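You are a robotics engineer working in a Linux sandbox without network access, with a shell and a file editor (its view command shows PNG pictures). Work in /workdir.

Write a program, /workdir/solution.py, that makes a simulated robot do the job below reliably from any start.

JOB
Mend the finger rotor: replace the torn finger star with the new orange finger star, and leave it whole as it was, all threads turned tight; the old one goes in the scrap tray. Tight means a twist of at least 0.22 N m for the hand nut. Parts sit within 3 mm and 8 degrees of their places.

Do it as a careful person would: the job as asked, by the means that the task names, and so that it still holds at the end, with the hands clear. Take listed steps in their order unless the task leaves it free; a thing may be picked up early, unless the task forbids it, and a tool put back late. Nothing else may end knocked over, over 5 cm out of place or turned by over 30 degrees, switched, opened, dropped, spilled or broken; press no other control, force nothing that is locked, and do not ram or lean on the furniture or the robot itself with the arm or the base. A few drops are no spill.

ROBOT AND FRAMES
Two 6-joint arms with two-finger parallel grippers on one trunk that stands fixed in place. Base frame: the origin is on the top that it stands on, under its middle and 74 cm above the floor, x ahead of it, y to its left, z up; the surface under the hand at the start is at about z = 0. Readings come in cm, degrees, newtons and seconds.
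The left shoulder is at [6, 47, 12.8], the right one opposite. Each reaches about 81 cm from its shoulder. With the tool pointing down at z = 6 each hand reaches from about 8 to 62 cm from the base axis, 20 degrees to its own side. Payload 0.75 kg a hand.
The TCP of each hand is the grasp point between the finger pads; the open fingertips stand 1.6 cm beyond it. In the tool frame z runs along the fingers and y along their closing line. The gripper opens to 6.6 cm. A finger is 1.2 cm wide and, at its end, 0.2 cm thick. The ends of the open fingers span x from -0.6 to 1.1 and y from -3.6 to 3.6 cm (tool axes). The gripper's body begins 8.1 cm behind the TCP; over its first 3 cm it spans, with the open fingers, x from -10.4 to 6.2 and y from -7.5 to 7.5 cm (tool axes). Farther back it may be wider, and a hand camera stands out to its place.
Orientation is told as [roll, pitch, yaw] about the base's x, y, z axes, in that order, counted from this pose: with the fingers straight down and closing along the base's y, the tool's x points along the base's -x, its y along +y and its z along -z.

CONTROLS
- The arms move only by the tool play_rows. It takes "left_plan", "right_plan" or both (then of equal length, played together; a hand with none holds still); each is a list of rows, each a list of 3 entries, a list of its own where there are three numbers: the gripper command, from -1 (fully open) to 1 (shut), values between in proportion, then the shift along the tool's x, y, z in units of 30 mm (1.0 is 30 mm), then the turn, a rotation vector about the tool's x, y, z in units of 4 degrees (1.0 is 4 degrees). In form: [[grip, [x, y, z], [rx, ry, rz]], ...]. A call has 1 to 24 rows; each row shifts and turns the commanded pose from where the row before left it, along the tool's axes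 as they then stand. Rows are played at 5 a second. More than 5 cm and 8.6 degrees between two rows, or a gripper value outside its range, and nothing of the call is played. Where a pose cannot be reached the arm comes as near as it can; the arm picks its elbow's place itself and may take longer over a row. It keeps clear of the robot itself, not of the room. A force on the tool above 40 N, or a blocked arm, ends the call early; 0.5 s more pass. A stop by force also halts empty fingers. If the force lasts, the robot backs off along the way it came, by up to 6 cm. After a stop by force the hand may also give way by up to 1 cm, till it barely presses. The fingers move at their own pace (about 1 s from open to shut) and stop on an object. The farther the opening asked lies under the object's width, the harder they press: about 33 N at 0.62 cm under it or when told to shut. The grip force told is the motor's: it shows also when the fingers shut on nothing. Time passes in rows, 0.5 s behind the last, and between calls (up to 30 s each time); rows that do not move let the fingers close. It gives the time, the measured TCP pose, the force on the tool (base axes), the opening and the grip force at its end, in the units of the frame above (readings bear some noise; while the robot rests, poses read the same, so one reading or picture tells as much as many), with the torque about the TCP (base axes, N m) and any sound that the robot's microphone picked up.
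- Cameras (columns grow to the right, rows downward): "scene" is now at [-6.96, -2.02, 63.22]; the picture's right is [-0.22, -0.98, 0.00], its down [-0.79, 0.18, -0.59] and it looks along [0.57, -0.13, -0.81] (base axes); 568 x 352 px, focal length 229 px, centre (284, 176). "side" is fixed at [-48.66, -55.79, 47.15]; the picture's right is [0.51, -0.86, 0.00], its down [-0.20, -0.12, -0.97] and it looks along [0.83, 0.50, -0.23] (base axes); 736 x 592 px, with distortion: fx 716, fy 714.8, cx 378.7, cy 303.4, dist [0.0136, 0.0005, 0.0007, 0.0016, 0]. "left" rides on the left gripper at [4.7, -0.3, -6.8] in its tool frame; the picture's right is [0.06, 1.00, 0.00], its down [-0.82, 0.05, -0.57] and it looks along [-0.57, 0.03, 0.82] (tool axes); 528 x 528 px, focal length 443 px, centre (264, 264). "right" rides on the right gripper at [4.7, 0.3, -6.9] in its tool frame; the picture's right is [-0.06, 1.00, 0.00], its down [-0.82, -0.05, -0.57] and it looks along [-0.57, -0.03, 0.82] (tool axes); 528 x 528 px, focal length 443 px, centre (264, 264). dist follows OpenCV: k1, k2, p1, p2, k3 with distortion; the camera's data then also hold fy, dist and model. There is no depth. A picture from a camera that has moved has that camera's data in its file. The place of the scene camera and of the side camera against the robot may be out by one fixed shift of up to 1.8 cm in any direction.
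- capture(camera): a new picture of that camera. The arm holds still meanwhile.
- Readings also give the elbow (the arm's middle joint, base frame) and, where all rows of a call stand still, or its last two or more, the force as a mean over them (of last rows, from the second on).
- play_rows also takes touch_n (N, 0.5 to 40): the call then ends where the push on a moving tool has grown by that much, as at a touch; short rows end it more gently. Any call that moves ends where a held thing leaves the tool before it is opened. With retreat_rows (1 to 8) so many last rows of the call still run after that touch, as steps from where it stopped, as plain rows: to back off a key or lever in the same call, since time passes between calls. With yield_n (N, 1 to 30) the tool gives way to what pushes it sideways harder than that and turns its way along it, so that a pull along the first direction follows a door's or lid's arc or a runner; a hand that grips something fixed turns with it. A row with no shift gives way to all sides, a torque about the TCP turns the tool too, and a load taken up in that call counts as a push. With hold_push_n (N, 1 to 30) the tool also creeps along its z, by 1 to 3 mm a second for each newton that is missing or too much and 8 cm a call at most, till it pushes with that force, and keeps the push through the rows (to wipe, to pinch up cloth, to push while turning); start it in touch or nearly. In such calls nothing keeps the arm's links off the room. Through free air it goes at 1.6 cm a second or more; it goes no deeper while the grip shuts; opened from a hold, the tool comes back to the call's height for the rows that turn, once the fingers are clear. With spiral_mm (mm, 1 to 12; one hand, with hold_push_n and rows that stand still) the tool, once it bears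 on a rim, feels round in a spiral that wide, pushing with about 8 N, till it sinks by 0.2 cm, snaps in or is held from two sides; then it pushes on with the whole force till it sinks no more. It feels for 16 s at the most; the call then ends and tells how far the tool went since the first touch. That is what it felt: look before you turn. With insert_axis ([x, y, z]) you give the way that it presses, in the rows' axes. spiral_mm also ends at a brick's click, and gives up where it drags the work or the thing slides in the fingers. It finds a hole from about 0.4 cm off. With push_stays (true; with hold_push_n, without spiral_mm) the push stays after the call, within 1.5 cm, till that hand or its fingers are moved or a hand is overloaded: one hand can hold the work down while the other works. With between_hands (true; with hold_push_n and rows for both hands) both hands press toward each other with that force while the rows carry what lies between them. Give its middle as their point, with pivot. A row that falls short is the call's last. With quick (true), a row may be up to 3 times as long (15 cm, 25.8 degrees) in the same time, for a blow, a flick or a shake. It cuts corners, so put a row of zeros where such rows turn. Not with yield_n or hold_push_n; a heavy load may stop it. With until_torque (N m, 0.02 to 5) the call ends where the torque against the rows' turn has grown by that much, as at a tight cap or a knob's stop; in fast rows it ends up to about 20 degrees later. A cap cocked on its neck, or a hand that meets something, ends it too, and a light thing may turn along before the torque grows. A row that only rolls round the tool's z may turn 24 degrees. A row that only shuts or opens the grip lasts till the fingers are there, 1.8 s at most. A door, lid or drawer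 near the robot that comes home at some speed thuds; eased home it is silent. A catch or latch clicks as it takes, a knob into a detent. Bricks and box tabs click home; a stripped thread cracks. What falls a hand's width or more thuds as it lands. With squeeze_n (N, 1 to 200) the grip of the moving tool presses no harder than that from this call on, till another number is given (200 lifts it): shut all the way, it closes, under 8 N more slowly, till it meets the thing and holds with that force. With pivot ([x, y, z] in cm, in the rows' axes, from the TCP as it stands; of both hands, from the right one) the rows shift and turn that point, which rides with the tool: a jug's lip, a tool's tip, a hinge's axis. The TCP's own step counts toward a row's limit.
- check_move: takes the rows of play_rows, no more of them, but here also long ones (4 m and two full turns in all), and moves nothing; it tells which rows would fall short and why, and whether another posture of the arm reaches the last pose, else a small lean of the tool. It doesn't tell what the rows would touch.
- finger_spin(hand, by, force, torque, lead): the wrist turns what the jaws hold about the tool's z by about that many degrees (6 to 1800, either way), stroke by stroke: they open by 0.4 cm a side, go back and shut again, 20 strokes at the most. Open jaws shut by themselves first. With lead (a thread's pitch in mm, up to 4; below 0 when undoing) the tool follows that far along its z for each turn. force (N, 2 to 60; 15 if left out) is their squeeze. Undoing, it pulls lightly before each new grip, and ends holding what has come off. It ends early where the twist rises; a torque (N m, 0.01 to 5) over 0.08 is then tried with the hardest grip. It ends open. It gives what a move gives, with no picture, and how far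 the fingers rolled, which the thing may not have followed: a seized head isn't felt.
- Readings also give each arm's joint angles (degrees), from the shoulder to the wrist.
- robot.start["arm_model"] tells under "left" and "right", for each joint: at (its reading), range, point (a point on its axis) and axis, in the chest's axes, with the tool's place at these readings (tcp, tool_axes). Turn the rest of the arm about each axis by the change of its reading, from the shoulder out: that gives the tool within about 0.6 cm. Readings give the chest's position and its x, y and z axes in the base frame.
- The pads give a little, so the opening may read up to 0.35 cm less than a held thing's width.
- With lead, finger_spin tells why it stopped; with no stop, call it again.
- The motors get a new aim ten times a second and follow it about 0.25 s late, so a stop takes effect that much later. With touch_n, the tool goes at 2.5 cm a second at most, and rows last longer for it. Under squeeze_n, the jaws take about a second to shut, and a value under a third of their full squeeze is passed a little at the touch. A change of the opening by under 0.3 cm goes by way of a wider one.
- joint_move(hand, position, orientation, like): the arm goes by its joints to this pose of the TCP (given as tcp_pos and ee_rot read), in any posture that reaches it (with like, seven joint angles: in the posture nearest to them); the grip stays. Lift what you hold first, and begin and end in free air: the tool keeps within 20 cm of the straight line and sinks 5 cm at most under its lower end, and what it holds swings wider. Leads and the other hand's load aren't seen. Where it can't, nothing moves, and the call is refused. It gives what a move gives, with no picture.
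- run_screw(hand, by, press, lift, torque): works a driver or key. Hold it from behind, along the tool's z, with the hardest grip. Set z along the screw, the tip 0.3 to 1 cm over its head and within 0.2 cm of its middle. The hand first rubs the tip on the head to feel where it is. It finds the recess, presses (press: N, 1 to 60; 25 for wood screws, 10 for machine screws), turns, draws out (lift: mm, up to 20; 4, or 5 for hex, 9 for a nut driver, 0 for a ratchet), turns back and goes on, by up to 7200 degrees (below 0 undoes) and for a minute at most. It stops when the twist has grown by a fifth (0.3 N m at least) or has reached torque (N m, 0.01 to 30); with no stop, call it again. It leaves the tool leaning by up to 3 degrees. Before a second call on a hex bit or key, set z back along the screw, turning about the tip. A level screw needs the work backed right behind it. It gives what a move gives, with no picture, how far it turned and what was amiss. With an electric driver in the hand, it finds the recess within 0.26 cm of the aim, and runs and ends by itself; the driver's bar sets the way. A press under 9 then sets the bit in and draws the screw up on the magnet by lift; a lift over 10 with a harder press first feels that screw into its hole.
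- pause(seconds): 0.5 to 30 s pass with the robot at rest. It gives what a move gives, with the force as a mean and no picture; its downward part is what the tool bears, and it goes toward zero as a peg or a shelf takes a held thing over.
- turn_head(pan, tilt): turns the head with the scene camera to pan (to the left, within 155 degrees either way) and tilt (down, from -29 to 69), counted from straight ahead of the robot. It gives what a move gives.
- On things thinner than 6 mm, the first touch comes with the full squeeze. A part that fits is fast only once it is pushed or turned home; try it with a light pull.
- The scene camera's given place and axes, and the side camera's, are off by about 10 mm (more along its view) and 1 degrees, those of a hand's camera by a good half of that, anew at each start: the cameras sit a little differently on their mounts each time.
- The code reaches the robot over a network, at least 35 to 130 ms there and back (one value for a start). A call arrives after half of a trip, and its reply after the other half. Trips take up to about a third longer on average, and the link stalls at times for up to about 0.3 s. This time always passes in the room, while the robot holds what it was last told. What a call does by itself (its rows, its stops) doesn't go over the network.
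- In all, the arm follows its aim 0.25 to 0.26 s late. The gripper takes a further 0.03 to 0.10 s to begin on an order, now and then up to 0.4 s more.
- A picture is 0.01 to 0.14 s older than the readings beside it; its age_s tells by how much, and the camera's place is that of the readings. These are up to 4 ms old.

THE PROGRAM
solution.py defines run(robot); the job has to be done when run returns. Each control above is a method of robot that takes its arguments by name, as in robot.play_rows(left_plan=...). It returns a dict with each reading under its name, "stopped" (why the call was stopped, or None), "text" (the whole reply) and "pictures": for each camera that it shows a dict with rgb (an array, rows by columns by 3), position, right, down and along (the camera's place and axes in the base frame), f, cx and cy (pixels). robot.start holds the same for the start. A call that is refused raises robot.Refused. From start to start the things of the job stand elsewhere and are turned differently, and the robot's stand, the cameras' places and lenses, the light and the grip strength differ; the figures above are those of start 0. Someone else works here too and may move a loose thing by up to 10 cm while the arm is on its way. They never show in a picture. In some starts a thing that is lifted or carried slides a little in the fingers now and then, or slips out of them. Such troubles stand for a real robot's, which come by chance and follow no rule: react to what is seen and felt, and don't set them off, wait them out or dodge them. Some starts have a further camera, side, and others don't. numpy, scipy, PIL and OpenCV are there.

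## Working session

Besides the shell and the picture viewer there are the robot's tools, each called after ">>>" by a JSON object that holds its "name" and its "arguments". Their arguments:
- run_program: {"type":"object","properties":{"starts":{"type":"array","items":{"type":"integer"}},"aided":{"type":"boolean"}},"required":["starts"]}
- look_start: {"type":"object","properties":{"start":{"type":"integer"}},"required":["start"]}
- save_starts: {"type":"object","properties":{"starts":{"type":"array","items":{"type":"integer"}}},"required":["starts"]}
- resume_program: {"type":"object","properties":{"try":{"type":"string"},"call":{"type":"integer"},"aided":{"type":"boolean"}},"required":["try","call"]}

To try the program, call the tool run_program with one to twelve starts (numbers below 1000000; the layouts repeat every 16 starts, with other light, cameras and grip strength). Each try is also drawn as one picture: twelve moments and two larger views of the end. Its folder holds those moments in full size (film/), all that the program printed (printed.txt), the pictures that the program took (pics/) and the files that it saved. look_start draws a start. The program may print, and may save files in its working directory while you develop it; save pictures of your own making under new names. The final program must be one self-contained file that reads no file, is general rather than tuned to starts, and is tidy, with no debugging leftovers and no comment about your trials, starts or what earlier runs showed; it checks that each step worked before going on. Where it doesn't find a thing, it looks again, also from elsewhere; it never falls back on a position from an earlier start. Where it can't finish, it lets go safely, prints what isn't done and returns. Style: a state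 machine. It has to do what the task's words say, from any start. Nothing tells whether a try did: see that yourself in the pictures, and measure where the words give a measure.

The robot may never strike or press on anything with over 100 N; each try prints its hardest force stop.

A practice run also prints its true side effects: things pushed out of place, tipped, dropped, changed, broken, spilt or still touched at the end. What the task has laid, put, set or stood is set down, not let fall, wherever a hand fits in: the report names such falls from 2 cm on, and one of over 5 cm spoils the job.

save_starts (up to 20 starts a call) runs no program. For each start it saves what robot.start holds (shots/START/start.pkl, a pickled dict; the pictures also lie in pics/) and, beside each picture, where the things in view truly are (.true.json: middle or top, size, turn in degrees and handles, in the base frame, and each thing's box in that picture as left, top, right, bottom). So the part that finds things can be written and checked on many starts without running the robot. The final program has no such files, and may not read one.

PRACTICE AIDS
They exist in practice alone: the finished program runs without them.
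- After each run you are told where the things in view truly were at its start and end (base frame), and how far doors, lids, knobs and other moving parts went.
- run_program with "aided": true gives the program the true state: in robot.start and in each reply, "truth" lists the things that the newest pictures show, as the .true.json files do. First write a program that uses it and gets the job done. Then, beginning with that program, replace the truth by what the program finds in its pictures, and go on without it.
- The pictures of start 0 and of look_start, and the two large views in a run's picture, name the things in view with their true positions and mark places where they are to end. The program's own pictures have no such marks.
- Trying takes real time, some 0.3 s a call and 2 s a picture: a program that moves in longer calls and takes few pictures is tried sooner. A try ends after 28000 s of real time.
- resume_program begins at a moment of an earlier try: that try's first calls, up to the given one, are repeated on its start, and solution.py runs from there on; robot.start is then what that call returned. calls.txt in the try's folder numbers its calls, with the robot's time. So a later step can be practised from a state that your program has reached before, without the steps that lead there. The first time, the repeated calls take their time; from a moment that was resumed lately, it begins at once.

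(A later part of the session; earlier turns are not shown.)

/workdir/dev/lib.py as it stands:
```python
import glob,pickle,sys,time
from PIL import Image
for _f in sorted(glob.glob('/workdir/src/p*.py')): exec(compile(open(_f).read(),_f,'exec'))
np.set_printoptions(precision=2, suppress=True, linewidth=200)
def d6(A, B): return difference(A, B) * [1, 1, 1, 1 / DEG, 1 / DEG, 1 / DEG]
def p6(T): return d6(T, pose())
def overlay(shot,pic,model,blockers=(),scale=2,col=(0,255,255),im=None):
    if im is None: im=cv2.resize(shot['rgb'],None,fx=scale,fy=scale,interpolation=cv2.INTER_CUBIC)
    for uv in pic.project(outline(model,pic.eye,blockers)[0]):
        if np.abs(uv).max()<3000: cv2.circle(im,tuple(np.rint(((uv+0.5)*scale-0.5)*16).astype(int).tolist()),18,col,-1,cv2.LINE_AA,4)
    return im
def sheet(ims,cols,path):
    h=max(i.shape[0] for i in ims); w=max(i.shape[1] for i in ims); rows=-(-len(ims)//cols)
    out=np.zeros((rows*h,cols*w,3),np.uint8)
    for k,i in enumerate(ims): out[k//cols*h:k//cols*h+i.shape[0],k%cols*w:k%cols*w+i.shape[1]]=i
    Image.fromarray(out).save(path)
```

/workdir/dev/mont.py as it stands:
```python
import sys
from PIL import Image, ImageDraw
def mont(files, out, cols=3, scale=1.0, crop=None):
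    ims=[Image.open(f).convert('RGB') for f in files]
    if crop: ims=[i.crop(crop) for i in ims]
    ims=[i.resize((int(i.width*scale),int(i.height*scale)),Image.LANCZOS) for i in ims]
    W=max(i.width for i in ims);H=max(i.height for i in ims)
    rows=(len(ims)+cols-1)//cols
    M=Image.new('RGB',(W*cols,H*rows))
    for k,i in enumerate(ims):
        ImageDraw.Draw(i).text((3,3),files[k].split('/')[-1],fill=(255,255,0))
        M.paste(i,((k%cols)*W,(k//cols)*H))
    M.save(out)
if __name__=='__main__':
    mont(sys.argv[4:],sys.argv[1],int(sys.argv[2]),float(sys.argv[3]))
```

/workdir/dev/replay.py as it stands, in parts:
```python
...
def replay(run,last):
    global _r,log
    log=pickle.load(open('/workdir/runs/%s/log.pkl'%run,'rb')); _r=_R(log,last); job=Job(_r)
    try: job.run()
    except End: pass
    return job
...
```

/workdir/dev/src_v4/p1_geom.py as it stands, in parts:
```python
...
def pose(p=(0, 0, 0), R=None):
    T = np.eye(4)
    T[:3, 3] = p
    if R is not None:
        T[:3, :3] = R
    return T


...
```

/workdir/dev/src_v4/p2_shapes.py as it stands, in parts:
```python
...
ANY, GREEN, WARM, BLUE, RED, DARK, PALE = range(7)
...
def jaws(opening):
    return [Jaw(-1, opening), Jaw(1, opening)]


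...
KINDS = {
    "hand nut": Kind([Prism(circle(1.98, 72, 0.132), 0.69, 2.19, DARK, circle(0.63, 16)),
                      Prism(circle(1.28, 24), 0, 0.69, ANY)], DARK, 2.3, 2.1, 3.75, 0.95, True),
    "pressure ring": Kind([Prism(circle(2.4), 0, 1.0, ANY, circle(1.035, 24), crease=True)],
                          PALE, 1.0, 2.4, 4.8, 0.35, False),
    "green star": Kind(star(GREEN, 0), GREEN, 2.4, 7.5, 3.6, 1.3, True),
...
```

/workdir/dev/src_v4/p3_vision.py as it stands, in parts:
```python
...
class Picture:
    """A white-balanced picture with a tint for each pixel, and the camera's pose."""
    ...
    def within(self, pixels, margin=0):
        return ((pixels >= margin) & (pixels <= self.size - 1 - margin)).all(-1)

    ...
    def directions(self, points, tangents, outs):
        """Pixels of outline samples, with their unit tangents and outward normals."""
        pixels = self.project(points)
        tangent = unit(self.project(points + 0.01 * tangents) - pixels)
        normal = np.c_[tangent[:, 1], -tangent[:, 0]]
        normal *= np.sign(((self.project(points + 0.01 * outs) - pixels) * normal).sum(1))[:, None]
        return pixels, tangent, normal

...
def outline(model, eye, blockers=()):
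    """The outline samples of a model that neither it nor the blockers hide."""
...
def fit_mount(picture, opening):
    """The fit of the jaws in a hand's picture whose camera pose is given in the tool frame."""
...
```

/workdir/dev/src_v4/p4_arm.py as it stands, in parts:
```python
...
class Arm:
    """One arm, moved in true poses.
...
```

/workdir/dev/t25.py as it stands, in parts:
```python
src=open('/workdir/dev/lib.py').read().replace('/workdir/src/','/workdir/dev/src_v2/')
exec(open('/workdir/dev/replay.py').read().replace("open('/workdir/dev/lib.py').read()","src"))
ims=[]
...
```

View /workdir/runs/015_start13/film.png

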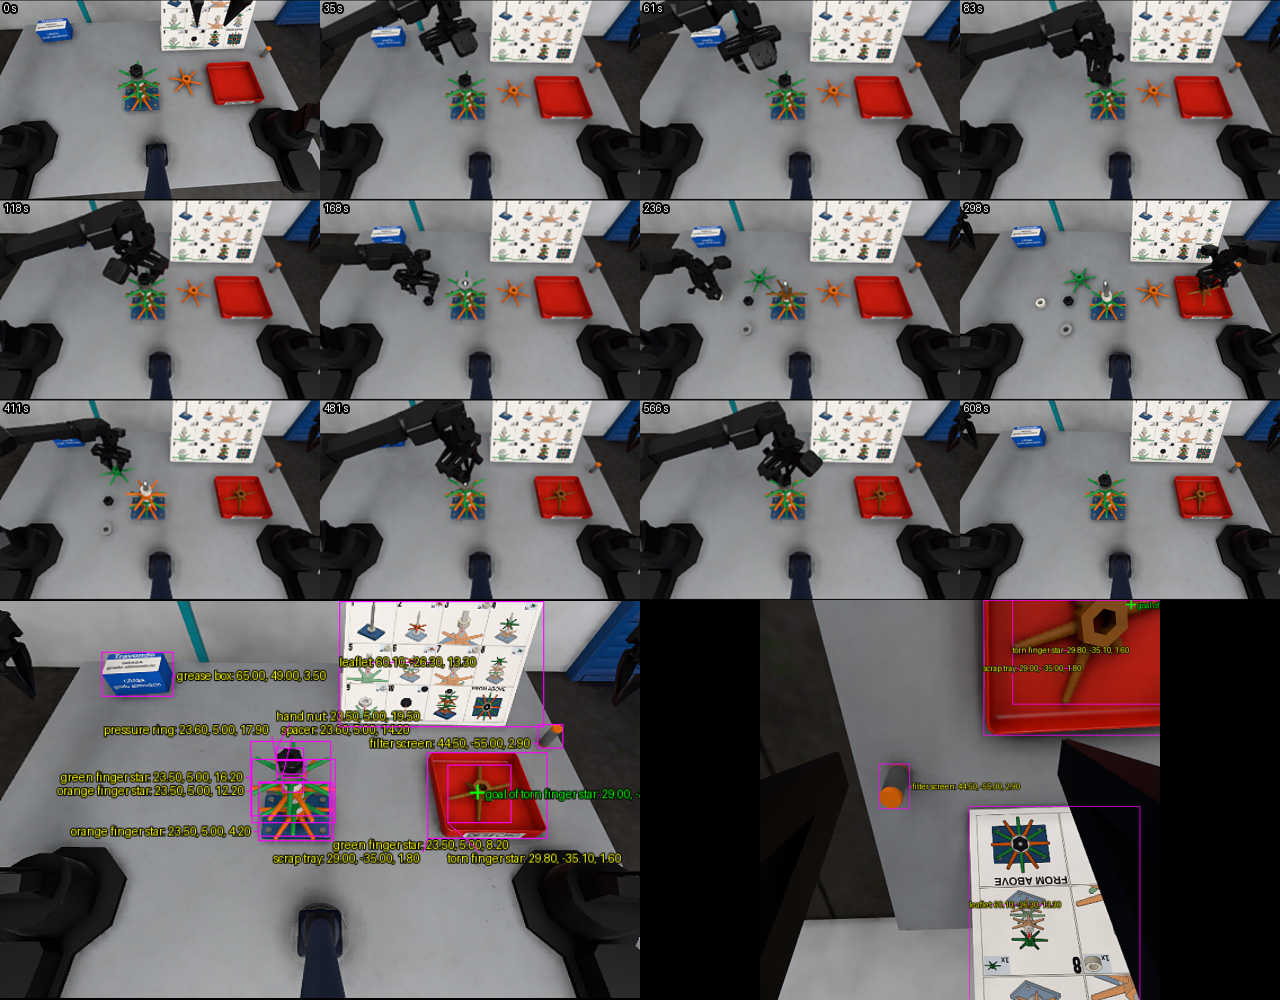

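```bash
cd /workdir; for d in runs/015_*; do echo == $d; grep -E 'TROUBLE|wound up|real|STOP' $d/notes.txt | grep -v 'until_torque' | cut -c1-160; done; grep -E ' w [0-9.]+ [0-9.]+' runs/015_start13/notes.txt | awk '{for(i=1;i<=NF;i++) if($i=="w") print $(i+1), $(i+2)}' | awk '$2>5' | sort | uniq -c | sort -k2 -n | awk '{printf "%s:%s(%s) ", $2,$3,$1}' | cut -c1-1200
```

```text
== runs/015_start13
[399] wound up to 0.57 counted 18.40
[406] real 937 s, cpu 29 s
== runs/015_start16
[414] wound up to 0.72 counted 18.40
[421] real 1043 s, cpu 30 s
== runs/015_start17
[412] wound up to 0.59 counted 18.40
[419] real 1007 s, cpu 34 s
== runs/015_start20
[401] wound up to 0.58 counted 18.40
[408] real 1013 s, cpu 33 s
== runs/015_start22
[416] wound up to 0.45 counted 18.40
[422] real 1029 s, cpu 36 s
== runs/015_start23
[383] wound up to 0.50 counted 18.40
[389] real 939 s, cpu 28 s
== runs/015_start24
[416] wound up to 0.66 counted 18.40
[423] real 1045 s, cpu 33 s
== runs/015_start25
[380] wound up to 0.48 counted 18.40
[387] real 904 s, cpu 29 s
3.5:32.3(1) 3.5:32.6(1) 3.5:33.5(1) 3.5:33.8(1) 3.5:32.5(2) 3.5:32.4(3) 3.5:32.9(4) 3.5:33.2(4) 3.5:32.7(5) 3.5:33.4(6) 3.5:33.3(8) 3.5:32.8(9) 3.5:33.1(9) 3.5:33.0(11) 3.53:32.2(1) 3.53:32.7(1) 3.53:32.8(1) 3.53:33.2(1) 3.53:33.3(1) 3.53:33.1(2) 3.69:32.9(1) 3.69:33.0(1) 3.69:33.1(1) 3.69:32.6(2) 3.69:32.8(3) 3.97:32.6(1) 3.97:32.7(1) 3.97:33.0(1) 3.97:33.4(2) 3.97:33.5(2) 4.0:32.8(1) 4.0:32.9(1) 4.0:33.1(1) 4.0:33.2(2) 4.03:32.7(1) 4.03:33.2(1) 4.03:33.4(1) 4.03:32.8(2) 4.03:32.5(3) 4.03:33.1(5) 4.06:32.8(1) 4.06:33.0(1) 4.06:33.1(1) 4.06:33.4(1) 4.06:33.5(1) 4.06:33.2(2) 4.06:33.3(2) 4.09:32.3(1) 4.09:32.4(1) 4.09:33.4(1) 4.09:33.5(1) 4.09:33.7(1) 4.09:33.8(1) 4.09:32.5(2) 4.09:33.1(2) 4.09:32.6(3) 4.09:33.2(3) 4.09:32.8(5) 4.09:32.7(6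) 4.09:32.9(7) 4.09:33.0(7) 4.09:33.3(7) 4.34:27.0(1) 4.34:27.3(1) 4.34:27.5(1) 4.34:28.2(1) 4.34:28.4(1) 4.34:27.6(2) 4.34:27.8(2) 4.34:27.9(2) 4.37:28.3(1) 4.37:28.6(1) 4.37:28.7(1) 4.37:28.8(1) 4.37:28.4(2) 4.37:28.5(2) 
```

```bash
cd /workdir; for r in 014_start12 014_start14 015_start16 015_start20; do echo $r; grep -E ' w [0-9.]+ [0-9.]+' runs/$r/notes.txt | awk '{for(i=1;i<=NF;i++) if($i=="w") print $(i+1), $(i+2)}' | awk '$2>5 {s[$1]+=$2; n[$1]++} END {for(k in s) printf "%s:%.0f(%d)\n",k,s[k]/n[k],n[k]}' | sort -n | tr '\n' ' '; echo; done; grep -v '   \. ' runs/015_start22/notes.txt | cut -c1-200 | head -230
```

```text
014_start12
3.4:33(25) 3.43:33(5) 3.48:33(57) 3.65:33(2) 3.97:33(34) 4.0:33(4) 4.02:33(8) 4.05:33(1) 4.08:33(30) 4.32:33(19) 
014_start14
0.0:24(1) 3.49:31(79) 3.52:31(13) 3.97:28(3) 4.0:30(17) 4.03:29(3) 4.06:31(25) 4.1:31(44) 4.32:31(18) 4.42:30(10) 
015_start16
3.48:33(48) 3.51:33(31) 3.96:33(20) 4.0:33(30) 4.03:33(5) 4.07:33(21) 4.11:33(16) 4.4:31(7) 4.66:33(12) 
015_start20
3.42:26(5) 3.5:28(50) 3.52:28(13) 3.64:28(12) 3.98:28(19) 4.0:28(8) 4.01:28(4) 4.03:28(2) 4.05:28(5) 4.06:28(6) 4.1:28(33) 4.35:24(7) 4.39:25(2) 4.44:27(2) 4.45:27(7) 
[0] STATE survey None None
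[2] STATE calibrate None None
[3] jaws q 0.53
[5] view 16 25 0 q 0.87 761 [ 1.89 -1.6  -1.82 -3.17 -0.89  0.35]
[7] view 22 11 10 q 0.93 250 [ 0.09  0.55 -0.15 -0.21  0.33 -0.03]
[9] view 8.5 24.5 -45 q 0.85 660 [ 0.43 -0.48  0.11  0.12 -0.02  0.05]
[11] view 11 24.5 50 q 0.85 707 [-0.18  0.19  0.01 -0.13 -0.51  0.  ]
[14] jaws q 0.98
[16] view 16 25 0 q 0.84 718 [-2.12 -1.51  0.69 -2.47  2.47 -1.14]
[18] view 22 11 -20 q 0.89 289 [ 0.04 -0.22 -0.03 -0.07  0.09 -0.15]
[20] view 7 25 -80 q 0.79 589 [-0.05 -0.11 -0.2  -0.59 -0.08 -0.06]
[23] view 5 24.5 95 q 0.86 624 [-0.24 -0.02 -0.06 -0.35  0.28 -0.06]
[25] view 6 25 7 q 0.87 648 [ 0.02 -0.   -0.01 -0.    0.05  0.02]
[25] cal [23.87  5.48  0.    0.    0.    1.09] [[0.1, 0.5, -0.1, -3.5, 0.8, 0.9], [0.2, -0.5, -0.2, 1.7, -2.8, -0.6]] misfit 8.5
[25] STATE map_table None left
[30] look over [ 30.44 -34.56  -0.01   0.01   0.     1.83] [ 50.4 -10.    0.    0.    0.    0. ] 100
[30] map [array([ 37.2, -11.6,   0. ,   0. ,   0. ,  20. ]), array([ 40.2, -11.8,   0. ,   0. ,   0. ,  52. ]), array([ 38.6, -14.4,   0. ,   0. ,   0. ,  52. ])] [([36.5, -12.2, 1.2], -130.0, 0)]
[30] STATE choose None left
[30] STATE unscrew hand nut left
[34] on shaft hand nut q 0.66 62 [-0.03  0.04 18.38 -0.08 -0.91 -0.19]
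[34] rotor q 0.85 409 [-0.06  0.04 -0.02 -0.12 -0.06  0.  ]
[88] in hand hand nut ['0.69'] 60 [  0.02   0.12  -0.2   -1.49  -0.95 -11.81] sits [ 0.03 -0.02  2.52] 1.8 [([23.5, 5.1, 22.1], 110.0, 0)]
[88] STATE deliver hand nut left
[88] STATE park hand nut left
[92] in hand hand nut ['0.74'] 67 [ 0.01  0.02 -0.    1.19  0.04  1.23] sits [0.01 0.01 2.53] 2.0 [([26.0, 22.6, 5.2], 15.0, 1)]
[93] lowered [-0.01  0.08  0.4   0.23  0.11  0.17]
[95] touched [-0.21  0.25 -0.04  0.82  0.72  0.17]
[98] on table hand nut ['0.92/92', '0.88/88', '0.00/0'] [ 25.83  23.29  -0.04   1.1    0.21 104.91] [([25.8, 22.8, 1.2], 14.0, 0)]
[98] STATE choose hand nut left
[98] STATE take_off pressure ring left
[102] on shaft pressure ring q 0.97 84 [-0.01  0.01 17.37 -0.06  0.24 -0.09]
[102] rotor q 0.92 431 [-0.01  0.01 -0.05 -0.04  0.14 -0.02]
[106] in hand pressure ring ['0.95'] 77 [ 0.06 -0.08  0.02 -0.04 -0.06  0.08] sits [ 0.06 -0.01  2.  ] 0.3 [([23.5, 5.1, 21.9], -99.0, 1)]
[106] STATE deliver pressure ring left
[106] STATE park pressure ring left
[109] in hand pressure ring ['0.75'] 61 [ 0.02 -0.01 -0.03  0.07 -0.53 -0.  ] sits [ 0.04 -0.01  2.03] 0.2 [([37.8, 18.5, 4.6], -99.0, 1)]
[110] lowered [ 0.    0.01  0.48  0.05 -0.18 -0.29]
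[112] touched [-0.14  0.16 -0.21  0.54  0.47 -0.3 ]
[115] on table pressure ring ['0.97/89', '0.97/88', '0.28/27'] [37.88 19.22 -0.14  0.55  0.4  -0.35] [([37.7, 18.5, 0.5], -100.0, 0)]
[115] STATE choose pressure ring left
[115] STATE take_off green star left
[119] on shaft green star q 0.94 169 [-0.05 -0.   14.94 -0.06  0.12 -0.15]
[119] rotor q 0.90 377 [-0.05 -0.   -0.05  0.02  0.1  -0.09]
[123] in hand green star ['0.88'] 117 [ 0.07 -0.04  0.04 -0.21  0.25 -0.03] sits [-0.02 -0.02  3.01] 0.4 [([23.5, 5.1, 22.5], -90.0, 0)]
[123] STATE deliver green star left
[123] STATE park green star left
[125] in hand green star ['0.90'] 120 [-0.    0.   -0.    0.09  0.02  0.06] sits [-0.02 -0.02  3.02] 0.4 [([35.0, 31.3, 5.3], -61.0, 0)]
[126] lowered [-0.    0.04  0.43 -0.26  0.1   0.55]
[128] touched [-0.22  0.08 -0.07 -0.07  0.91  0.54]
[131] on table green star ['0.97/193', '0.97/193', '0.07/16'] [34.76 32.14 -0.1   0.07  0.63 30.64] [([34.8, 31.5, 1.2], -60.0, 0)]
[131] STATE choose green star left
[131] STATE take_off spacer left
[134] on shaft spacer q 1.00 62 [-0.04  0.01 13.33 -0.08  0.17  0.1 ]
[134] rotor q 0.89 390 [-0.03  0.01 -0.07 -0.    0.11 -0.01]
[139] in hand spacer ['0.90'] 55 [ 0.07 -0.19  0.   -0.22 -0.43 -0.  ] sits [-0.23 -0.04  2.12] 1.1 [([23.6, 5.0, 21.9], -86.0, 1)]
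[139] STATE deliver spacer left
[139] STATE park spacer left
[142] in hand spacer ['0.87'] 53 [-0.01 -0.01 -0.02 -0.2   0.19 -0.  ] sits [-0.24 -0.03  2.14] 1.4 [([14.1, 20.8, 5.3], -163.0, 0)]
[143] lowered [-0.02 -0.05  0.69 -0.08  0.04 -0.24]
[147] touched [-0.01  0.07  0.03  0.83  0.14 -0.28]
[150] on table spacer ['0.95/76', '0.95/76'] [ 14.06  21.08   0.01   0.53   0.48 -74.73] [([14.1, 20.9, 0.8], -162.0, 0)]
[150] STATE choose spacer left
[150] STATE take_off torn star left
[153] look over [ 30.36 -34.56  -0.01   0.01   0.     1.91] [ 50.4 -10.    0.    0.    0.    0. ] 44
[156] on shaft torn star q 0.82 155 [-0.04  0.02 10.96  0.08  0.16  0.09]
[156] rotor q 0.89 364 [-0.03  0.02 -0.04 -0.01  0.08  0.06]
[161] in hand torn star ['0.69'] 98 [-0.02 -0.09  0.02  0.17 -0.18 -2.67] sits [-0.36 -0.04  2.81] 0.8 [([23.4, 5.1, 22.2], -93.0, 1)]
[161] STATE deliver torn star left
[161] STATE hand_over torn star left
[164] in hand torn star ['0.67'] 95 [-0.   -0.   -0.   -0.13  0.03 -0.01] sits [-0.36 -0.04  2.81] 1.0 [([11.5, -10.1, 5.3], -121.0, 1)]
[165] lowered [-0.26 -0.11  0.68  0.11 -0.17 -0.1 ]
[168] touched [-0.29  0.09  0.13  0.71 -0.05 -0.11]
[171] on table torn star ['0.82/181', '0.82/181', '0.00/0'] [ 11.73  -9.94   0.05   0.16   0.09 -30.28] [([11.3, -10.2, 1.2], -121.0, 0)]
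[171] STATE choose torn star left
[171] STATE pick_up torn star left
[171] grip right rated 2.1 lean 0
[176] on table torn star ['0.74/167', '0.74/167'] [ 12.04  -9.96  -0.04   0.26   0.32 -30.18] [([11.3, -10.2, 1.2], -121.0, 0)]
[178] on table torn star ['0.71/149', '0.70/148'] [ 12.11  -9.94  -0.1    0.23   0.27 -30.1 ] [([11.3, -10.2, 1.2], -121.0, 0)]
[182] in hand torn star ['0.72'] 113 [ 0.03 -0.04  0.    0.2  -0.15 -0.05] sits [ 0.03 -0.17  3.15] 0.4 [([11.5, -10.4, 4.9], -121.0, 0)]
[182] STATE deliver torn star right
[182] STATE scrap torn star right
[185] in hand torn star ['0.67'] 106 [ 0.    0.    0.   -0.01 -0.07  0.04] sits [ 0.03 -0.17  3.15] 0.4 [([29.4, -34.8, 5.8], -166.0, 1)]
[187] tray under the hand [ 0.43 -0.12  0.01 -0.   -0.   -1.81]
[188] lowered [-0.04  0.15  0.59 -0.16  0.07 -0.46]
[192] touched [-0.26  0.11  0.04 -0.49  1.18 -0.54]
[195] on table torn star ['0.72/160', '0.71/160', '0.00/0'] [ 30.05 -34.42   0.38  -0.07   0.3  -75.44] [([29.0, -34.7, 1.6], -166.0, 0)]
[195] STATE choose torn star right
[195] STATE pick_up new star right
[195] grip right rated 2.8 lean 0
[198] on table new star ['1.00/220', '1.00/219', '0.47/14'] [ 37.32 -11.68   0.07   0.3    0.01  21.18] [([36.5, -12.2, 1.2], -130.0, 0)]
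[200] on table new star ['0.95/201', '0.96/202', '0.10/16'] [ 37.34 -11.69   0.08   0.27  -0.02  21.17] [([36.5, -12.2, 1.2], -130.0, 0)]
[209] in hand new star ['0.88'] 142 [-0.1   0.14  0.02  0.75 -0.35  0.99] sits [-0.07 -0.18  3.16] 0.5 [([36.2, -11.9, 4.6], -128.0, 0)]
[209] STATE deliver new star right
[209] STATE hand_over new star right
[212] in hand new star ['0.86'] 140 [-0.   -0.    0.    0.03 -0.02  0.01] sits [-0.07 -0.18  3.16] 0.5 [([11.3, -10.1, 5.7], -91.0, 0)]
[213] lowered [-0.04 -0.18  0.49 -0.25  0.11  0.2 ]
[215] touched [-0.13 -0.44 -0.05 -1.31  0.29  0.14]
[218] on table new star ['1.00/224', '1.00/224'] [ 11.86 -10.5   -0.1    0.02   0.39  60.11] [([11.2, -10.8, 1.2], -91.0, 0)]
[218] STATE choose new star right
[218] STATE pick_up new star right
[218] grip left rated -0.8 lean 15
[223] on table new star ['0.88/163', '0.89/166', '0.00/0'] [ 11.5  -10.57   0.08   0.    -0.03  -0.14] [([11.2, -10.8, 1.2], -91.0, 0)]
[225] on table new star ['0.90/169', '0.88/165', '0.07/11'] [ 11.47 -10.59   0.09  -0.01  -0.    -0.16] [([11.2, -10.8, 1.2], -91.0, 0)]
[229] in hand new star ['0.86'] 119 [-0.06  0.06 -0.04 -0.22  0.24  0.09] sits [ 0.4  -0.    2.92] 14.8 [([11.2, -10.6, 4.6], -91.0, 1)]
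[229] STATE deliver new star left
[229] STATE park new star left
[233] in hand new star ['0.91'] 124 [-0.    0.   -0.    0.13  0.15 -0.01] sits [ 0.4  -0.01  2.92] 15.0 [([50.7, 22.7, 5.6], -16.0, 1)]
[234] lowered [ 0.31  0.14  0.77 -0.07 -0.26 -0.26]
[236] touched [-0.03  0.33 -0.25  0.57  1.08 -0.28]
[239] on table new star ['0.98/184', '0.98/184', '0.07/14'] [50.92 24.35 -0.23  0.69  0.47 74.68] [([51.0, 23.5, 1.2], -16.0, 0)]
[239] STATE choose new star left
[239] STATE pick_up new star left
[239] grip left rated 2.5 lean 1
[242] on table new star ['1.00/213', '1.00/213', '0.12/23'] [50.94 24.41 -0.29  0.39  0.59 74.79] [([51.0, 23.5, 1.2], -16.0, 0)]
[244] on table new star ['0.97/203', '0.96/202', '0.12/19'] [50.98 24.37 -0.27  0.3   0.59 74.8 ] [([51.0, 23.5, 1.2], -16.0, 0)]
[248] in hand new star ['0.88'] 128 [ 0.03 -0.13 -0.04  0.14 -0.23  0.27] sits [-0.02 -0.    2.89] 0.4 [([50.8, 23.5, 4.9], -16.0, 1)]
[248] STATE deliver new star left
[248] STATE mount new star left
[252] in hand new star ['0.90'] 130 [ 0.   -0.01 -0.01 -0.16 -0.03 -0.03] sits [-0.03 -0.    2.9 ] 0.3 [([23.7, 4.9, 22.3], -90.0, 0)]
[252] rotor q 0.91 139 [-0.05  0.01 -0.01  0.03  0.04 -0.34]
[261] offered [-0.03  0.07 20.31  0.5   0.05 -0.19]
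[262] down to 19.1 [-0.12 -0.11 19.12  0.39  0.33 -0.58]
[263] down to 17.7 [-0.09  0.09 17.7   0.34 -0.06 -0.18]
[264] down to 16.9 [-0.06  0.   16.75  0.12 -0.07 -0.3 ]
[265] down to 11.4 [-0.11 -0.02 11.45 -0.11 -0.03 -0.91]
[267] seated 11.0 [-0.11 -0.02 10.98  0.46  0.19 -0.91]
[270] on shaft new star q 0.98 189 [-0.07  0.06 10.97  0.15  0.14 -0.69]
[270] rotor q 0.58 225 [-0.06  0.01 -0.03  0.01  0.01 -0.41]
[270] STATE choose new star left
[270] STATE pick_up spacer left
[270] grip left rated 2.4 lean 1
[273] on table spacer ['0.94/75', '0.95/76', '0.10/7'] [14.07 21.08  0.01  0.03 -0.12  0.07] [([14.1, 20.9, 0.8], -162.0, 0)]
[275] on table spacer ['0.97/78', '0.97/78'] [14.02 21.04  0.01 -0.03 -0.11  0.06] [([14.1, 20.9, 0.8], -162.0, 0)]
[279] in hand spacer ['0.96'] 68 [-0.   -0.02 -0.05 -0.16  0.38  0.04] sits [-0.08 -0.    2.16] 0.6 [([14.0, 21.0, 4.9], -163.0, 0)]
[279] STATE deliver spacer left
[279] STATE mount spacer left
[282] in hand spacer ['0.94'] 68 [-0.    0.01  0.    0.26  0.14  0.09] sits [-0.07 -0.01  2.15] 0.4 [([23.6, 4.8, 22.1], -161.0, 0)]
[282] rotor q 0.89 284 [-0.06  0.07 -0.01 -0.14 -0.04 -0.46]
[284] offered [ 0.02  0.04 20.27  0.29  0.24 -0.25]
[285] down to 19.1 [-0.05  0.08 19.01  0.14  0.19 -0.76]
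[286] down to 17.7 [-0.07  0.1  17.7  -0.    0.14 -0.63]
[287] down to 16.9 [-0.02  0.04 17.01 -0.17  0.24 -0.71]
[288] down to 13.8 [-0.08 -0.05 13.76  0.33  0.17 -0.65]
[290] seated 13.4 [-0.06 -0.1  13.36  0.57  0.38 -0.68]
[293] on shaft spacer q 0.98 63 [-0.01 -0.03 13.36 -0.09 -0.2   0.1 ]
[293] rotor q 0.87 368 [-0.1   0.05 -0.06 -0.21 -0.07 -0.49]
[293] STATE choose spacer left
[293] STATE pick_up green star left
[293] grip left rated 2.7 lean 1
[296] on table green star ['0.96/183', '0.96/184', '0.08/17'] [34.79 32.13 -0.11  0.16  0.5  30.54] [([34.8, 31.5, 1.2], -60.0, 0)]
[298] on table green star ['0.95/173', '0.95/174', '0.06/10'] [34.76 32.11 -0.15  0.29  0.36 30.62] [([34.8, 31.5, 1.2], -60.0, 0)]
[302] in hand green star ['0.89'] 121 [ 0.05  0.03 -0.02 -0.21 -0.08  0.02] sits [-0.16 -0.01  2.83] 0.1 [([34.9, 31.4, 5.3], -60.0, 0)]
[302] STATE deliver green star left
[302] STATE mount green star left
[305] in hand green star ['0.90'] 121 [ 0.   -0.01 -0.01 -0.05 -0.04 -0.01] sits [-0.17 -0.01  2.85] 0.0 [([23.5, 4.8, 22.4], -90.0, 1)]
[305] rotor q 0.86 218 [-0.02  0.07 -0.03 -0.11 -0.02 -0.44]
[310] offered [ 0.01 -0.02 20.26 -0.2   0.22  0.15]
[311] down to 19.1 [ 0.07 -0.01 19.   -0.38  0.14 -0.45]
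[312] down to 17.7 [ 0.07 -0.06 17.68 -0.61  0.11 -0.23]
[313] down to 16.9 [-0.02  0.01 16.94 -0.43 -0.02 -0.31]
[314] down to 15.4 [-0.02 -0.01 15.23 -0.52  0.17 -0.61]
[316] seated 15.0 [-0.03 -0.   14.94 -0.04  0.33 -0.6 ]
[319] on shaft green star q 0.94 183 [-0.01  0.05 14.93  0.03  0.11 -0.51]
[319] rotor q 0.56 250 [-0.06  0.04 -0.07 -0.09 -0.08 -0.52]
[319] STATE choose green star left
[319] STATE pick_up pressure ring left
[319] grip left rated 2.8 lean 1
[323] on table pressure ring ['0.97/89', '0.98/90', '0.28/27'] [37.87 19.21 -0.15  0.18  0.14  0.21] [([37.7, 18.5, 0.5], -100.0, 0)]
[325] on table pressure ring ['0.98/90', '0.98/90', '0.31/31'] [37.86 19.17 -0.19  0.17  0.22  0.34] [([37.7, 18.5, 0.5], -100.0, 0)]
[329] in hand pressure ring ['0.71'] 57 [ 0.03 -0.03 -0.02 -0.25 -0.43  0.01] sits [-0.04 -0.01  1.8 ] 0.1 [([37.7, 18.6, 4.5], -98.0, 0)]
[329] STATE deliver pressure ring left
[329] STATE mount pressure ring left
[333] in hand pressure ring ['0.96'] 77 [-0.    0.03  0.03  0.59  0.34 -0.18] sits [-0.01 -0.01  1.76] 0.6 [([23.5, 4.9, 21.8], -158.0, 0)]
[333] rotor q 0.85 246 [-0.03  0.06 -0.06 -0.18  0.04 -0.46]
[336] offered [ -0.02   0.01  20.24  -0.1   -0.18 -60.01]
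[337] down to 19.1 [ -0.06  -0.    19.05  -0.14  -0.   -60.5 ]
[338] down to 17.799999999999997 [ -0.07   0.03  17.73  -0.32  -0.11 -60.58]
[340] seated 17.4 [ -0.04  -0.02  17.36  -0.16   0.23 -60.49]
[343] on shaft pressure ring q 0.95 84 [-0.02  0.   17.34  0.18 -0.04 -0.13]
[343] rotor q 0.66 298 [-0.04  0.03 -0.09 -0.15  0.08 -0.49]
[343] STATE choose pressure ring left
[343] STATE pick_up hand nut left
[343] grip left rated 2.2 lean 1
[347] on table hand nut ['0.96/90', '0.90/85', '0.00/0'] [ 25.84  23.26  -0.08   1.04   0.55 104.6 ] [([25.8, 22.8, 1.2], 14.0, 0)]
[349] on table hand nut ['0.89/84', '0.87/82'] [ 25.8   23.25  -0.08   0.81   0.73 104.7 ] [([25.8, 22.8, 1.2], 14.0, 0)]
[353] in hand hand nut ['0.84'] 79 [-0.03 -0.01  0.04  0.48  1.04  0.26] sits [-0.07 -0.01  2.47] 1.9 [([25.9, 22.9, 5.3], 14.0, 0)]
[353] STATE deliver hand nut left
[353] STATE screw_on hand nut left
[357] in hand hand nut ['0.73'] 67 [  0.07   0.17  -0.05  -0.21  -0.32 -10.94] sits [-0.25  0.01  2.52] 2.0 [([23.6, 4.9, 22.5], 81.0, 2)]
[357] rotor q 0.88 291 [-0.01  0.06 -0.   -0.23  0.26 -0.51]
[362] offered [   0.03    0.02   20.41   -0.74   -1.32 -179.86]
[364] nut at [ -0.04   0.04  19.45   0.39   1.26 179.78]
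[365] nut at [  -0.09    0.15   19.16    2.14   -0.02 -120.76]
[366] STATE tighten hand nut left
[416] wound up to 0.45 counted 18.40
[419] on shaft hand nut q 0.78 73 [ -0.01   0.03  18.34   1.01  -0.41 -40.16]
[419] rotor q 0.73 349 [-0.01  0.02 -0.08 -0.07  0.13 -0.5 ]
[419] STATE choose hand nut left
[419] STATE finish hand nut left
[422] look over [ 30.23 -34.55  -0.01   0.01   0.01   1.55] [ 50.4 -10.    0.    0.    0.    0. ] 43
[422] real 1029 s, cpu 36 s
```

```bash
cd /workdir; grep -h 'jaws q' runs/01[45]_*/notes.txt | awk '{printf "%s ", $4}'; echo; grep -h 'misfit' runs/01[45]_*/notes.txt | awk '{printf "%s ", $NF}'; echo; ls runs/015_start22/pics | head -8; python3 dev/mont.py v/j.png 2 1 runs/015_start22/pics/$(ls runs/015_start22/pics | grep right.png | head -1) runs/015_start22/pics/$(ls runs/015_start22/pics | grep right.png | sed -n 2p)
```

```text
0.86 0.90 0.87 0.85 0.98 0.83 0.98 0.96 0.98 0.94 0.98 0.82 0.99 0.93 1.00 0.87 0.99 0.90 0.97 0.96 0.96 1.00 0.94 0.53 0.98 0.92 0.94 0.87 0.94 0.86 0.98 
3.1 2.1 1.9 2.3 2.3 2.5 4.0 4.9 1.8 2.1 1.6 8.5 1.9 1.7 2.3 
000_left.json
000_left.png
000_right.json
000_right.png
000_scene.json
000_scene.png
000_side.json
000_side.png
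```

View /workdir/v/j.png

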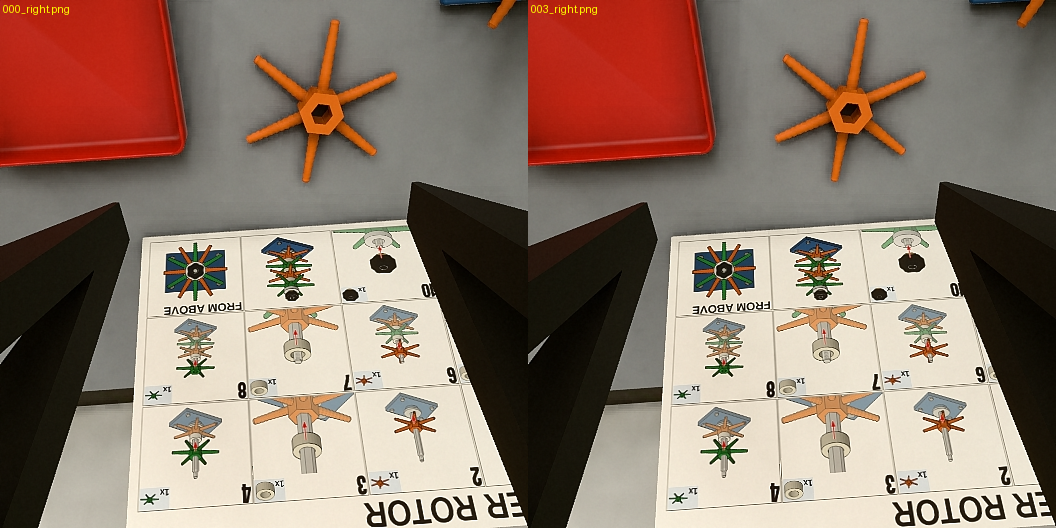

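```bash
cd /workdir; cat > dev/t26.py <<'E'
exec(open('/workdir/dev/lib.py').read())
log=pickle.load(open('runs/015_start22/log.pkl','rb'))
class R: pass
r=R(); r.start=log[0][2]
arm=Arm(r,'right'); shot=log[3][2]['pictures']['right']
pic=Picture(shot,arm.told_mount)
f=fit_mount(pic,arm.opening); print(f.quality,f.count,p6(f.pose))
im=overlay(shot,pic,[(jaws(arm.opening),f.pose)],scale=1)
t=np.array([[0,0,0],[0,255,0],[255,128,0],[0,0,255],[255,0,0],[60,60,60],[220,220,220]],np.uint8)[pic.tint]
sheet([im,t],2,'v/j.png')
E
python3 dev/t26.py
```

```text
0.5272727272727272 58 [-0.06  0.27 -0.34 -0.19  0.16  1.17]
```

View /workdir/v/j.png

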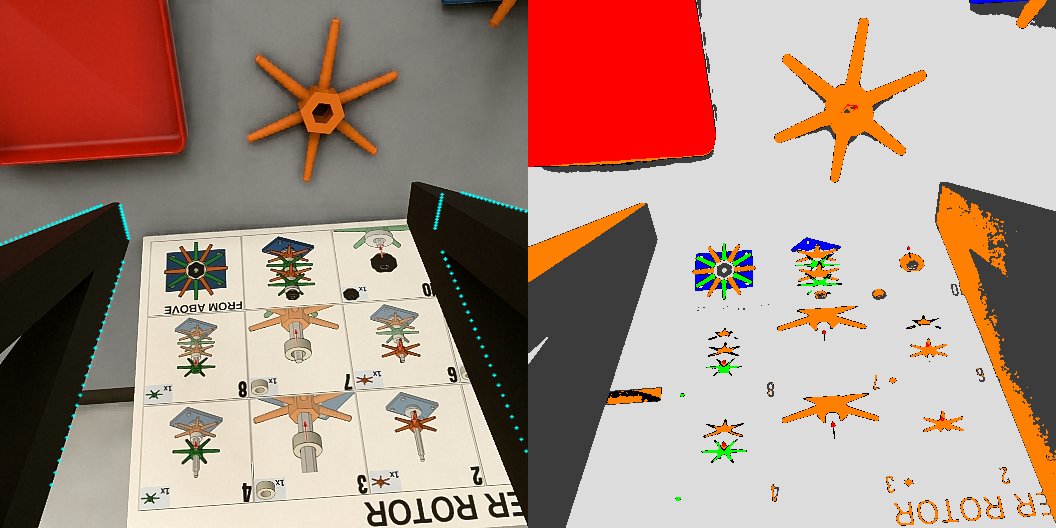

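```bash
cd /workdir; cat > dev/t26.py <<'E'
exec(open('/workdir/dev/lib.py').read())
class R: pass
for f in sorted(glob.glob('runs/01[45]_*/log.pkl')):
    log=pickle.load(open(f,'rb'))
    r=R(); r.start=log[0][2]
    out=[]
    for side in('right','left'):
        arm=Arm(r,side)
        shots=[l[2]['pictures'][side] for l in log if l[0]=='capture' and l[1]['camera']==side][:5]
        for shot in shots[:1]:
            pic=Picture(shot,arm.told_mount)
            ft=fit_mount(pic,arm.opening)
            P,Tn,O,_=outline([(jaws(arm.opening),pose())],pic.eye)
            px,tn,nr=pic.directions(P,Tn,O); px=px-22*nr; px=px[pic.within(px)].astype(int)
            c=pic.rgb[px[:,1],px[:,0]]; v=c.max(1); ch=v-c.min(1)
            out.append('%s q %.2f v %.2f %.2f ch %.2f %.2f'%(side[0],ft.quality,*np.percentile(v,[50,85]),*np.percentile(ch,[50,85])))
    print(f[5:17],' | '.join(out))
E
python3 dev/t26.py
```

```text
014_start12/ r q 0.86 v 0.15 0.65 ch 0.04 0.08 | l q 0.90 v 0.24 0.96 ch 0.08 0.11
014_start13/ r q 0.87 v 0.16 1.42 ch 0.03 0.12
014_start14/ r q 0.85 v 0.14 1.02 ch 0.05 0.10 | l q 0.98 v 0.07 0.09 ch 0.02 0.03
014_start15/ r q 0.83 v 0.16 0.31 ch 0.02 0.10 | l q 0.98 v 0.18 0.30 ch 0.01 0.02
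014_start17/ r q 0.96 v 0.10 0.12 ch 0.06 0.08 | l q 0.98 v 0.14 0.23 ch 0.04 0.05
014_start18/ r q 0.94 v 0.16 0.84 ch 0.02 0.16 | l q 0.98 v 0.13 0.27 ch 0.02 0.03
014_start19/ r q 0.82 v 0.89 0.95 ch 0.02 0.07 | l q 0.99 v 0.27 1.03 ch 0.03 0.07
014_start21/ r q 0.93 v 0.07 0.14 ch 0.02 0.04 | l q 1.00 v 0.11 0.23 ch 0.02 0.02
015_start13/ r q 0.87 v 0.16 1.42 ch 0.03 0.12 | l q 0.99 v 0.13 0.24 ch 0.01 0.01
015_start16/ r q 0.90 v 0.16 1.65 ch 0.02 0.10 | l q 0.97 v 0.20 0.87 ch 0.01 0.04
015_start17/ r q 0.96 v 0.10 0.12 ch 0.06 0.08 | l q 0.96 v 0.13 0.22 ch 0.04 0.05
015_start20/ r q 1.00 v 0.06 1.11 ch 0.02 0.07 | l q 0.94 v 0.11 0.14 ch 0.02 0.03
015_start22/ r q 0.53 v 0.18 0.31 ch 0.09 0.19 | l q 0.98 v 0.14 0.22 ch 0.07 0.08
015_start23/ r q 0.92 v 0.06 0.07 ch 0.02 0.03 | l q 0.94 v 0.09 1.00 ch 0.02 0.03
015_start24/ r q 0.87 v 0.12 0.20 ch 0.03 0.08 | l q 0.94 v 0.13 0.99 ch 0.01 0.01
015_start25/ r q 0.86 v 0.12 0.16 ch 0.06 0.10 | l q 0.98 v 0.09 0.15 ch 0.04 0.04
```

```bash
cd /workdir; cat dev/replay.py; cat dev/moved.py; df -h /workdir | tail -1; du -sh runs
```

```text
"""exec this, then job=replay('010_start3',184): runs the present source on the logged replies up to that call."""
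exec(open('/workdir/dev/lib.py').read())
class End(BaseException): pass
def dbg(*a):
    if VERBOSE: print('[%d]'%_r.k,*a)
def tr(n): return ''
VERBOSE=False
class _R:
    class Refused(Exception): pass
    def __init__(s,log,last): s.log,s.k,s.last,s.start=log,0,last,log[0][2]
    def __getattr__(s,n):
        def f(**kw):
            if s.k>=s.last: raise End
            if s.log[s.k+1][0]!=n: print('differs at',s.k+1,n,s.log[s.k+1][0]); raise End
            s.k+=1; return s.log[s.k][2]
        return f
def replay(run,last):
    global _r,log
    log=pickle.load(open('/workdir/runs/%s/log.pkl'%run,'rb')); _r=_R(log,last); job=Job(_r)
    try: job.run()
    except End: pass
    return job
def plan_png(b,path,extra=()):
    im=np.full((800,1280,3),255,np.uint8); P=lambda x,y:(int((64-y)*10),int((68-x)*10))
    for x,y,r,t in b.obstacles(): cv2.circle(im,P(x,y),int(r*10),(200,0,200) if t==27 else (0,0,0),1)
    for x,y in extra: cv2.circle(im,P(x,y),3,(255,0,0),-1)
    Image.fromarray(im).save(path)
import pickle,sys,numpy as np
for run in sys.argv[1:]:
    log=pickle.load(open(f'{run}/log.pkl','rb'))
    last={}; out=[]
    for k,(n,kw,r) in enumerate(log):
        if n not in('capture','start'): continue
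        for t in r.get('truth',[]):
            if 'centre' not in t: continue
            c=np.array(t['centre'])
            if c[2]>2 and t['name'] not in('leaflet','filter screen','grease box'):
                if abs(c[0]-23.5)>.3 or c[2]>10: last.pop(t['name'],None) if t['name'] in last and abs(c[0]-23.5)>.3 else None
                continue
            if t['name'] in last and np.linalg.norm(c-last[t['name']][1])>0.8:
                out.append((t['name'],last[t['name']][0],k,last[t['name']][1].tolist(),c.tolist()))
            last[t['name']]=(k,c)
    print(run,out)
/dev/vda        252G  4.7G   77G   6% /
3.2G	runs
```

```bash
cd /workdir; cat > dev/t27.py <<'E'
exec(open('/workdir/dev/replay.py').read())
import collections
_m=measure
def measure(picture,name,T,sigma,blockers=()):
    f=_m(picture,name,T,sigma,blockers)
    if f.quality>0.5:
        P,Tn,O,ti=outline([(KINDS[name].shapes,f.pose)],picture.eye,blockers)
        px,tn,nr=picture.directions(P,Tn,O); px=px-3*nr; k=picture.within(px)&(ti!=ANY)
        if k.any():
            px=np.rint(px[k]).astype(int); c=picture.rgb[px[:,1],px[:,0]]; v=c.max(1); ch=v-c.min(1)
            st[name].append((np.mean(picture.tint[px[:,1],px[:,0]]==ti[k]),*np.percentile(v,[15,85]),*np.percentile(ch,[15,85]),f.quality))
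    return f
for run in sys.argv[1:]:
    st=collections.defaultdict(list)
    replay(run,9999)
    print(run,_r.k,len(log))
    for n,a in st.items():
        a=np.array(a); print('   %-14s share min %.2f med %.2f  v %.2f..%.2f  ch %.2f..%.2f  q min %.2f'%(n,a[:,0].min(),np.median(a[:,0]),a[:,1].min(),a[:,2].max(),a[:,3].min(),a[:,4].max(),a[:,5].min()))
E
(python3 dev/t27.py 015_start22 015_start17 015_start25 > v/a.txt 2>&1 &  python3 dev/t27.py 015_start20 015_start16 015_start23 > v/b.txt 2>&1; wait); cat v/a.txt v/b.txt
```

```text
The rotor is mended, its nut is tight and the torn star lies in the scrap tray.
015_start22 422 423
   hand nut       share min 0.76 med 1.00  v 0.06..0.55  ch 0.01..0.08  q min 0.66
   green star     share min 1.00 med 1.00  v 0.59..1.07  ch 0.48..0.73  q min 0.88
   spacer         share min 1.00 med 1.00  v 0.63..1.35  ch 0.03..0.17  q min 0.87
   torn star      share min 0.68 med 0.72  v 0.50..1.39  ch 0.01..1.15  q min 0.67
   new star       share min 0.99 med 1.00  v 0.62..1.75  ch 0.60..1.61  q min 0.86
The rotor is mended, its nut is tight and the torn star lies in the scrap tray.
015_start17 419 420
   hand nut       share min 0.76 med 1.00  v 0.03..0.54  ch 0.01..0.09  q min 0.58
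   green star     share min 0.98 med 1.00  v 0.58..1.08  ch 0.47..0.82  q min 0.82
   spacer         share min 0.95 med 1.00  v 0.60..1.65  ch 0.08..0.20  q min 0.81
   torn star      share min 0.75 med 0.81  v 0.46..1.33  ch 0.01..0.82  q min 0.67
   new star       share min 1.00 med 1.00  v 0.87..1.79  ch 0.82..1.59  q min 0.83
The rotor is mended, its nut is tight and the torn star lies in the scrap tray.
015_start25 387 388
   hand nut       share min 0.82 med 1.00  v 0.02..0.54  ch 0.01..0.08  q min 0.65
   green star     share min 0.99 med 1.00  v 0.57..1.07  ch 0.49..0.81  q min 0.86
   spacer         share min 0.97 med 1.00  v 0.57..1.60  ch 0.02..0.17  q min 0.81
   torn star      share min 0.70 med 0.79  v 0.45..1.45  ch 0.01..1.25  q min 0.64
   new star       share min 1.00 med 1.00  v 0.70..1.94  ch 0.69..1.82  q min 0.86
The rotor is mended, its nut is tight and the torn star lies in the scrap tray.
015_start20 408 409
   hand nut       share min 0.81 med 1.00  v 0.01..0.53  ch 0.01..0.04  q min 0.67
   green star     share min 1.00 med 1.00  v 0.58..1.09  ch 0.51..0.86  q min 0.84
   spacer         share min 0.98 med 1.00  v 0.62..1.63  ch 0.06..0.20  q min 0.82
   torn star      share min 0.69 med 0.71  v 0.42..1.24  ch 0.00..0.87  q min 0.62
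   new star       share min 1.00 med 1.00  v 0.68..1.91  ch 0.66..1.82  q min 0.87
The rotor is mended, its nut is tight and the torn star lies in the scrap tray.
015_start16 421 422
   hand nut       share min 0.71 med 1.00  v 0.03..0.58  ch 0.01..0.04  q min 0.54
   green star     share min 0.99 med 1.00  v 0.59..1.17  ch 0.47..0.81  q min 0.84
   spacer         share min 0.95 med 1.00  v 0.92..1.62  ch 0.07..0.19  q min 0.73
   torn star      share min 0.70 med 0.77  v 0.48..1.43  ch 0.01..1.11  q min 0.67
   new star       share min 0.99 med 1.00  v 0.72..1.77  ch 0.70..1.56  q min 0.85
The rotor is mended, its nut is tight and the torn star lies in the scrap tray.
015_start23 389 390
   hand nut       share min 0.87 med 1.00  v 0.02..0.46  ch 0.01..0.07  q min 0.74
   green star     share min 1.00 med 1.00  v 0.58..1.08  ch 0.53..0.87  q min 0.83
   spacer         share min 0.98 med 1.00  v 0.92..1.75  ch 0.08..0.22  q min 0.86
   torn star      share min 0.70 med 0.81  v 0.46..1.32  ch 0.01..1.22  q min 0.65
   new star       share min 1.00 med 1.00  v 0.68..1.95  ch 0.67..1.82  q min 0.87
```

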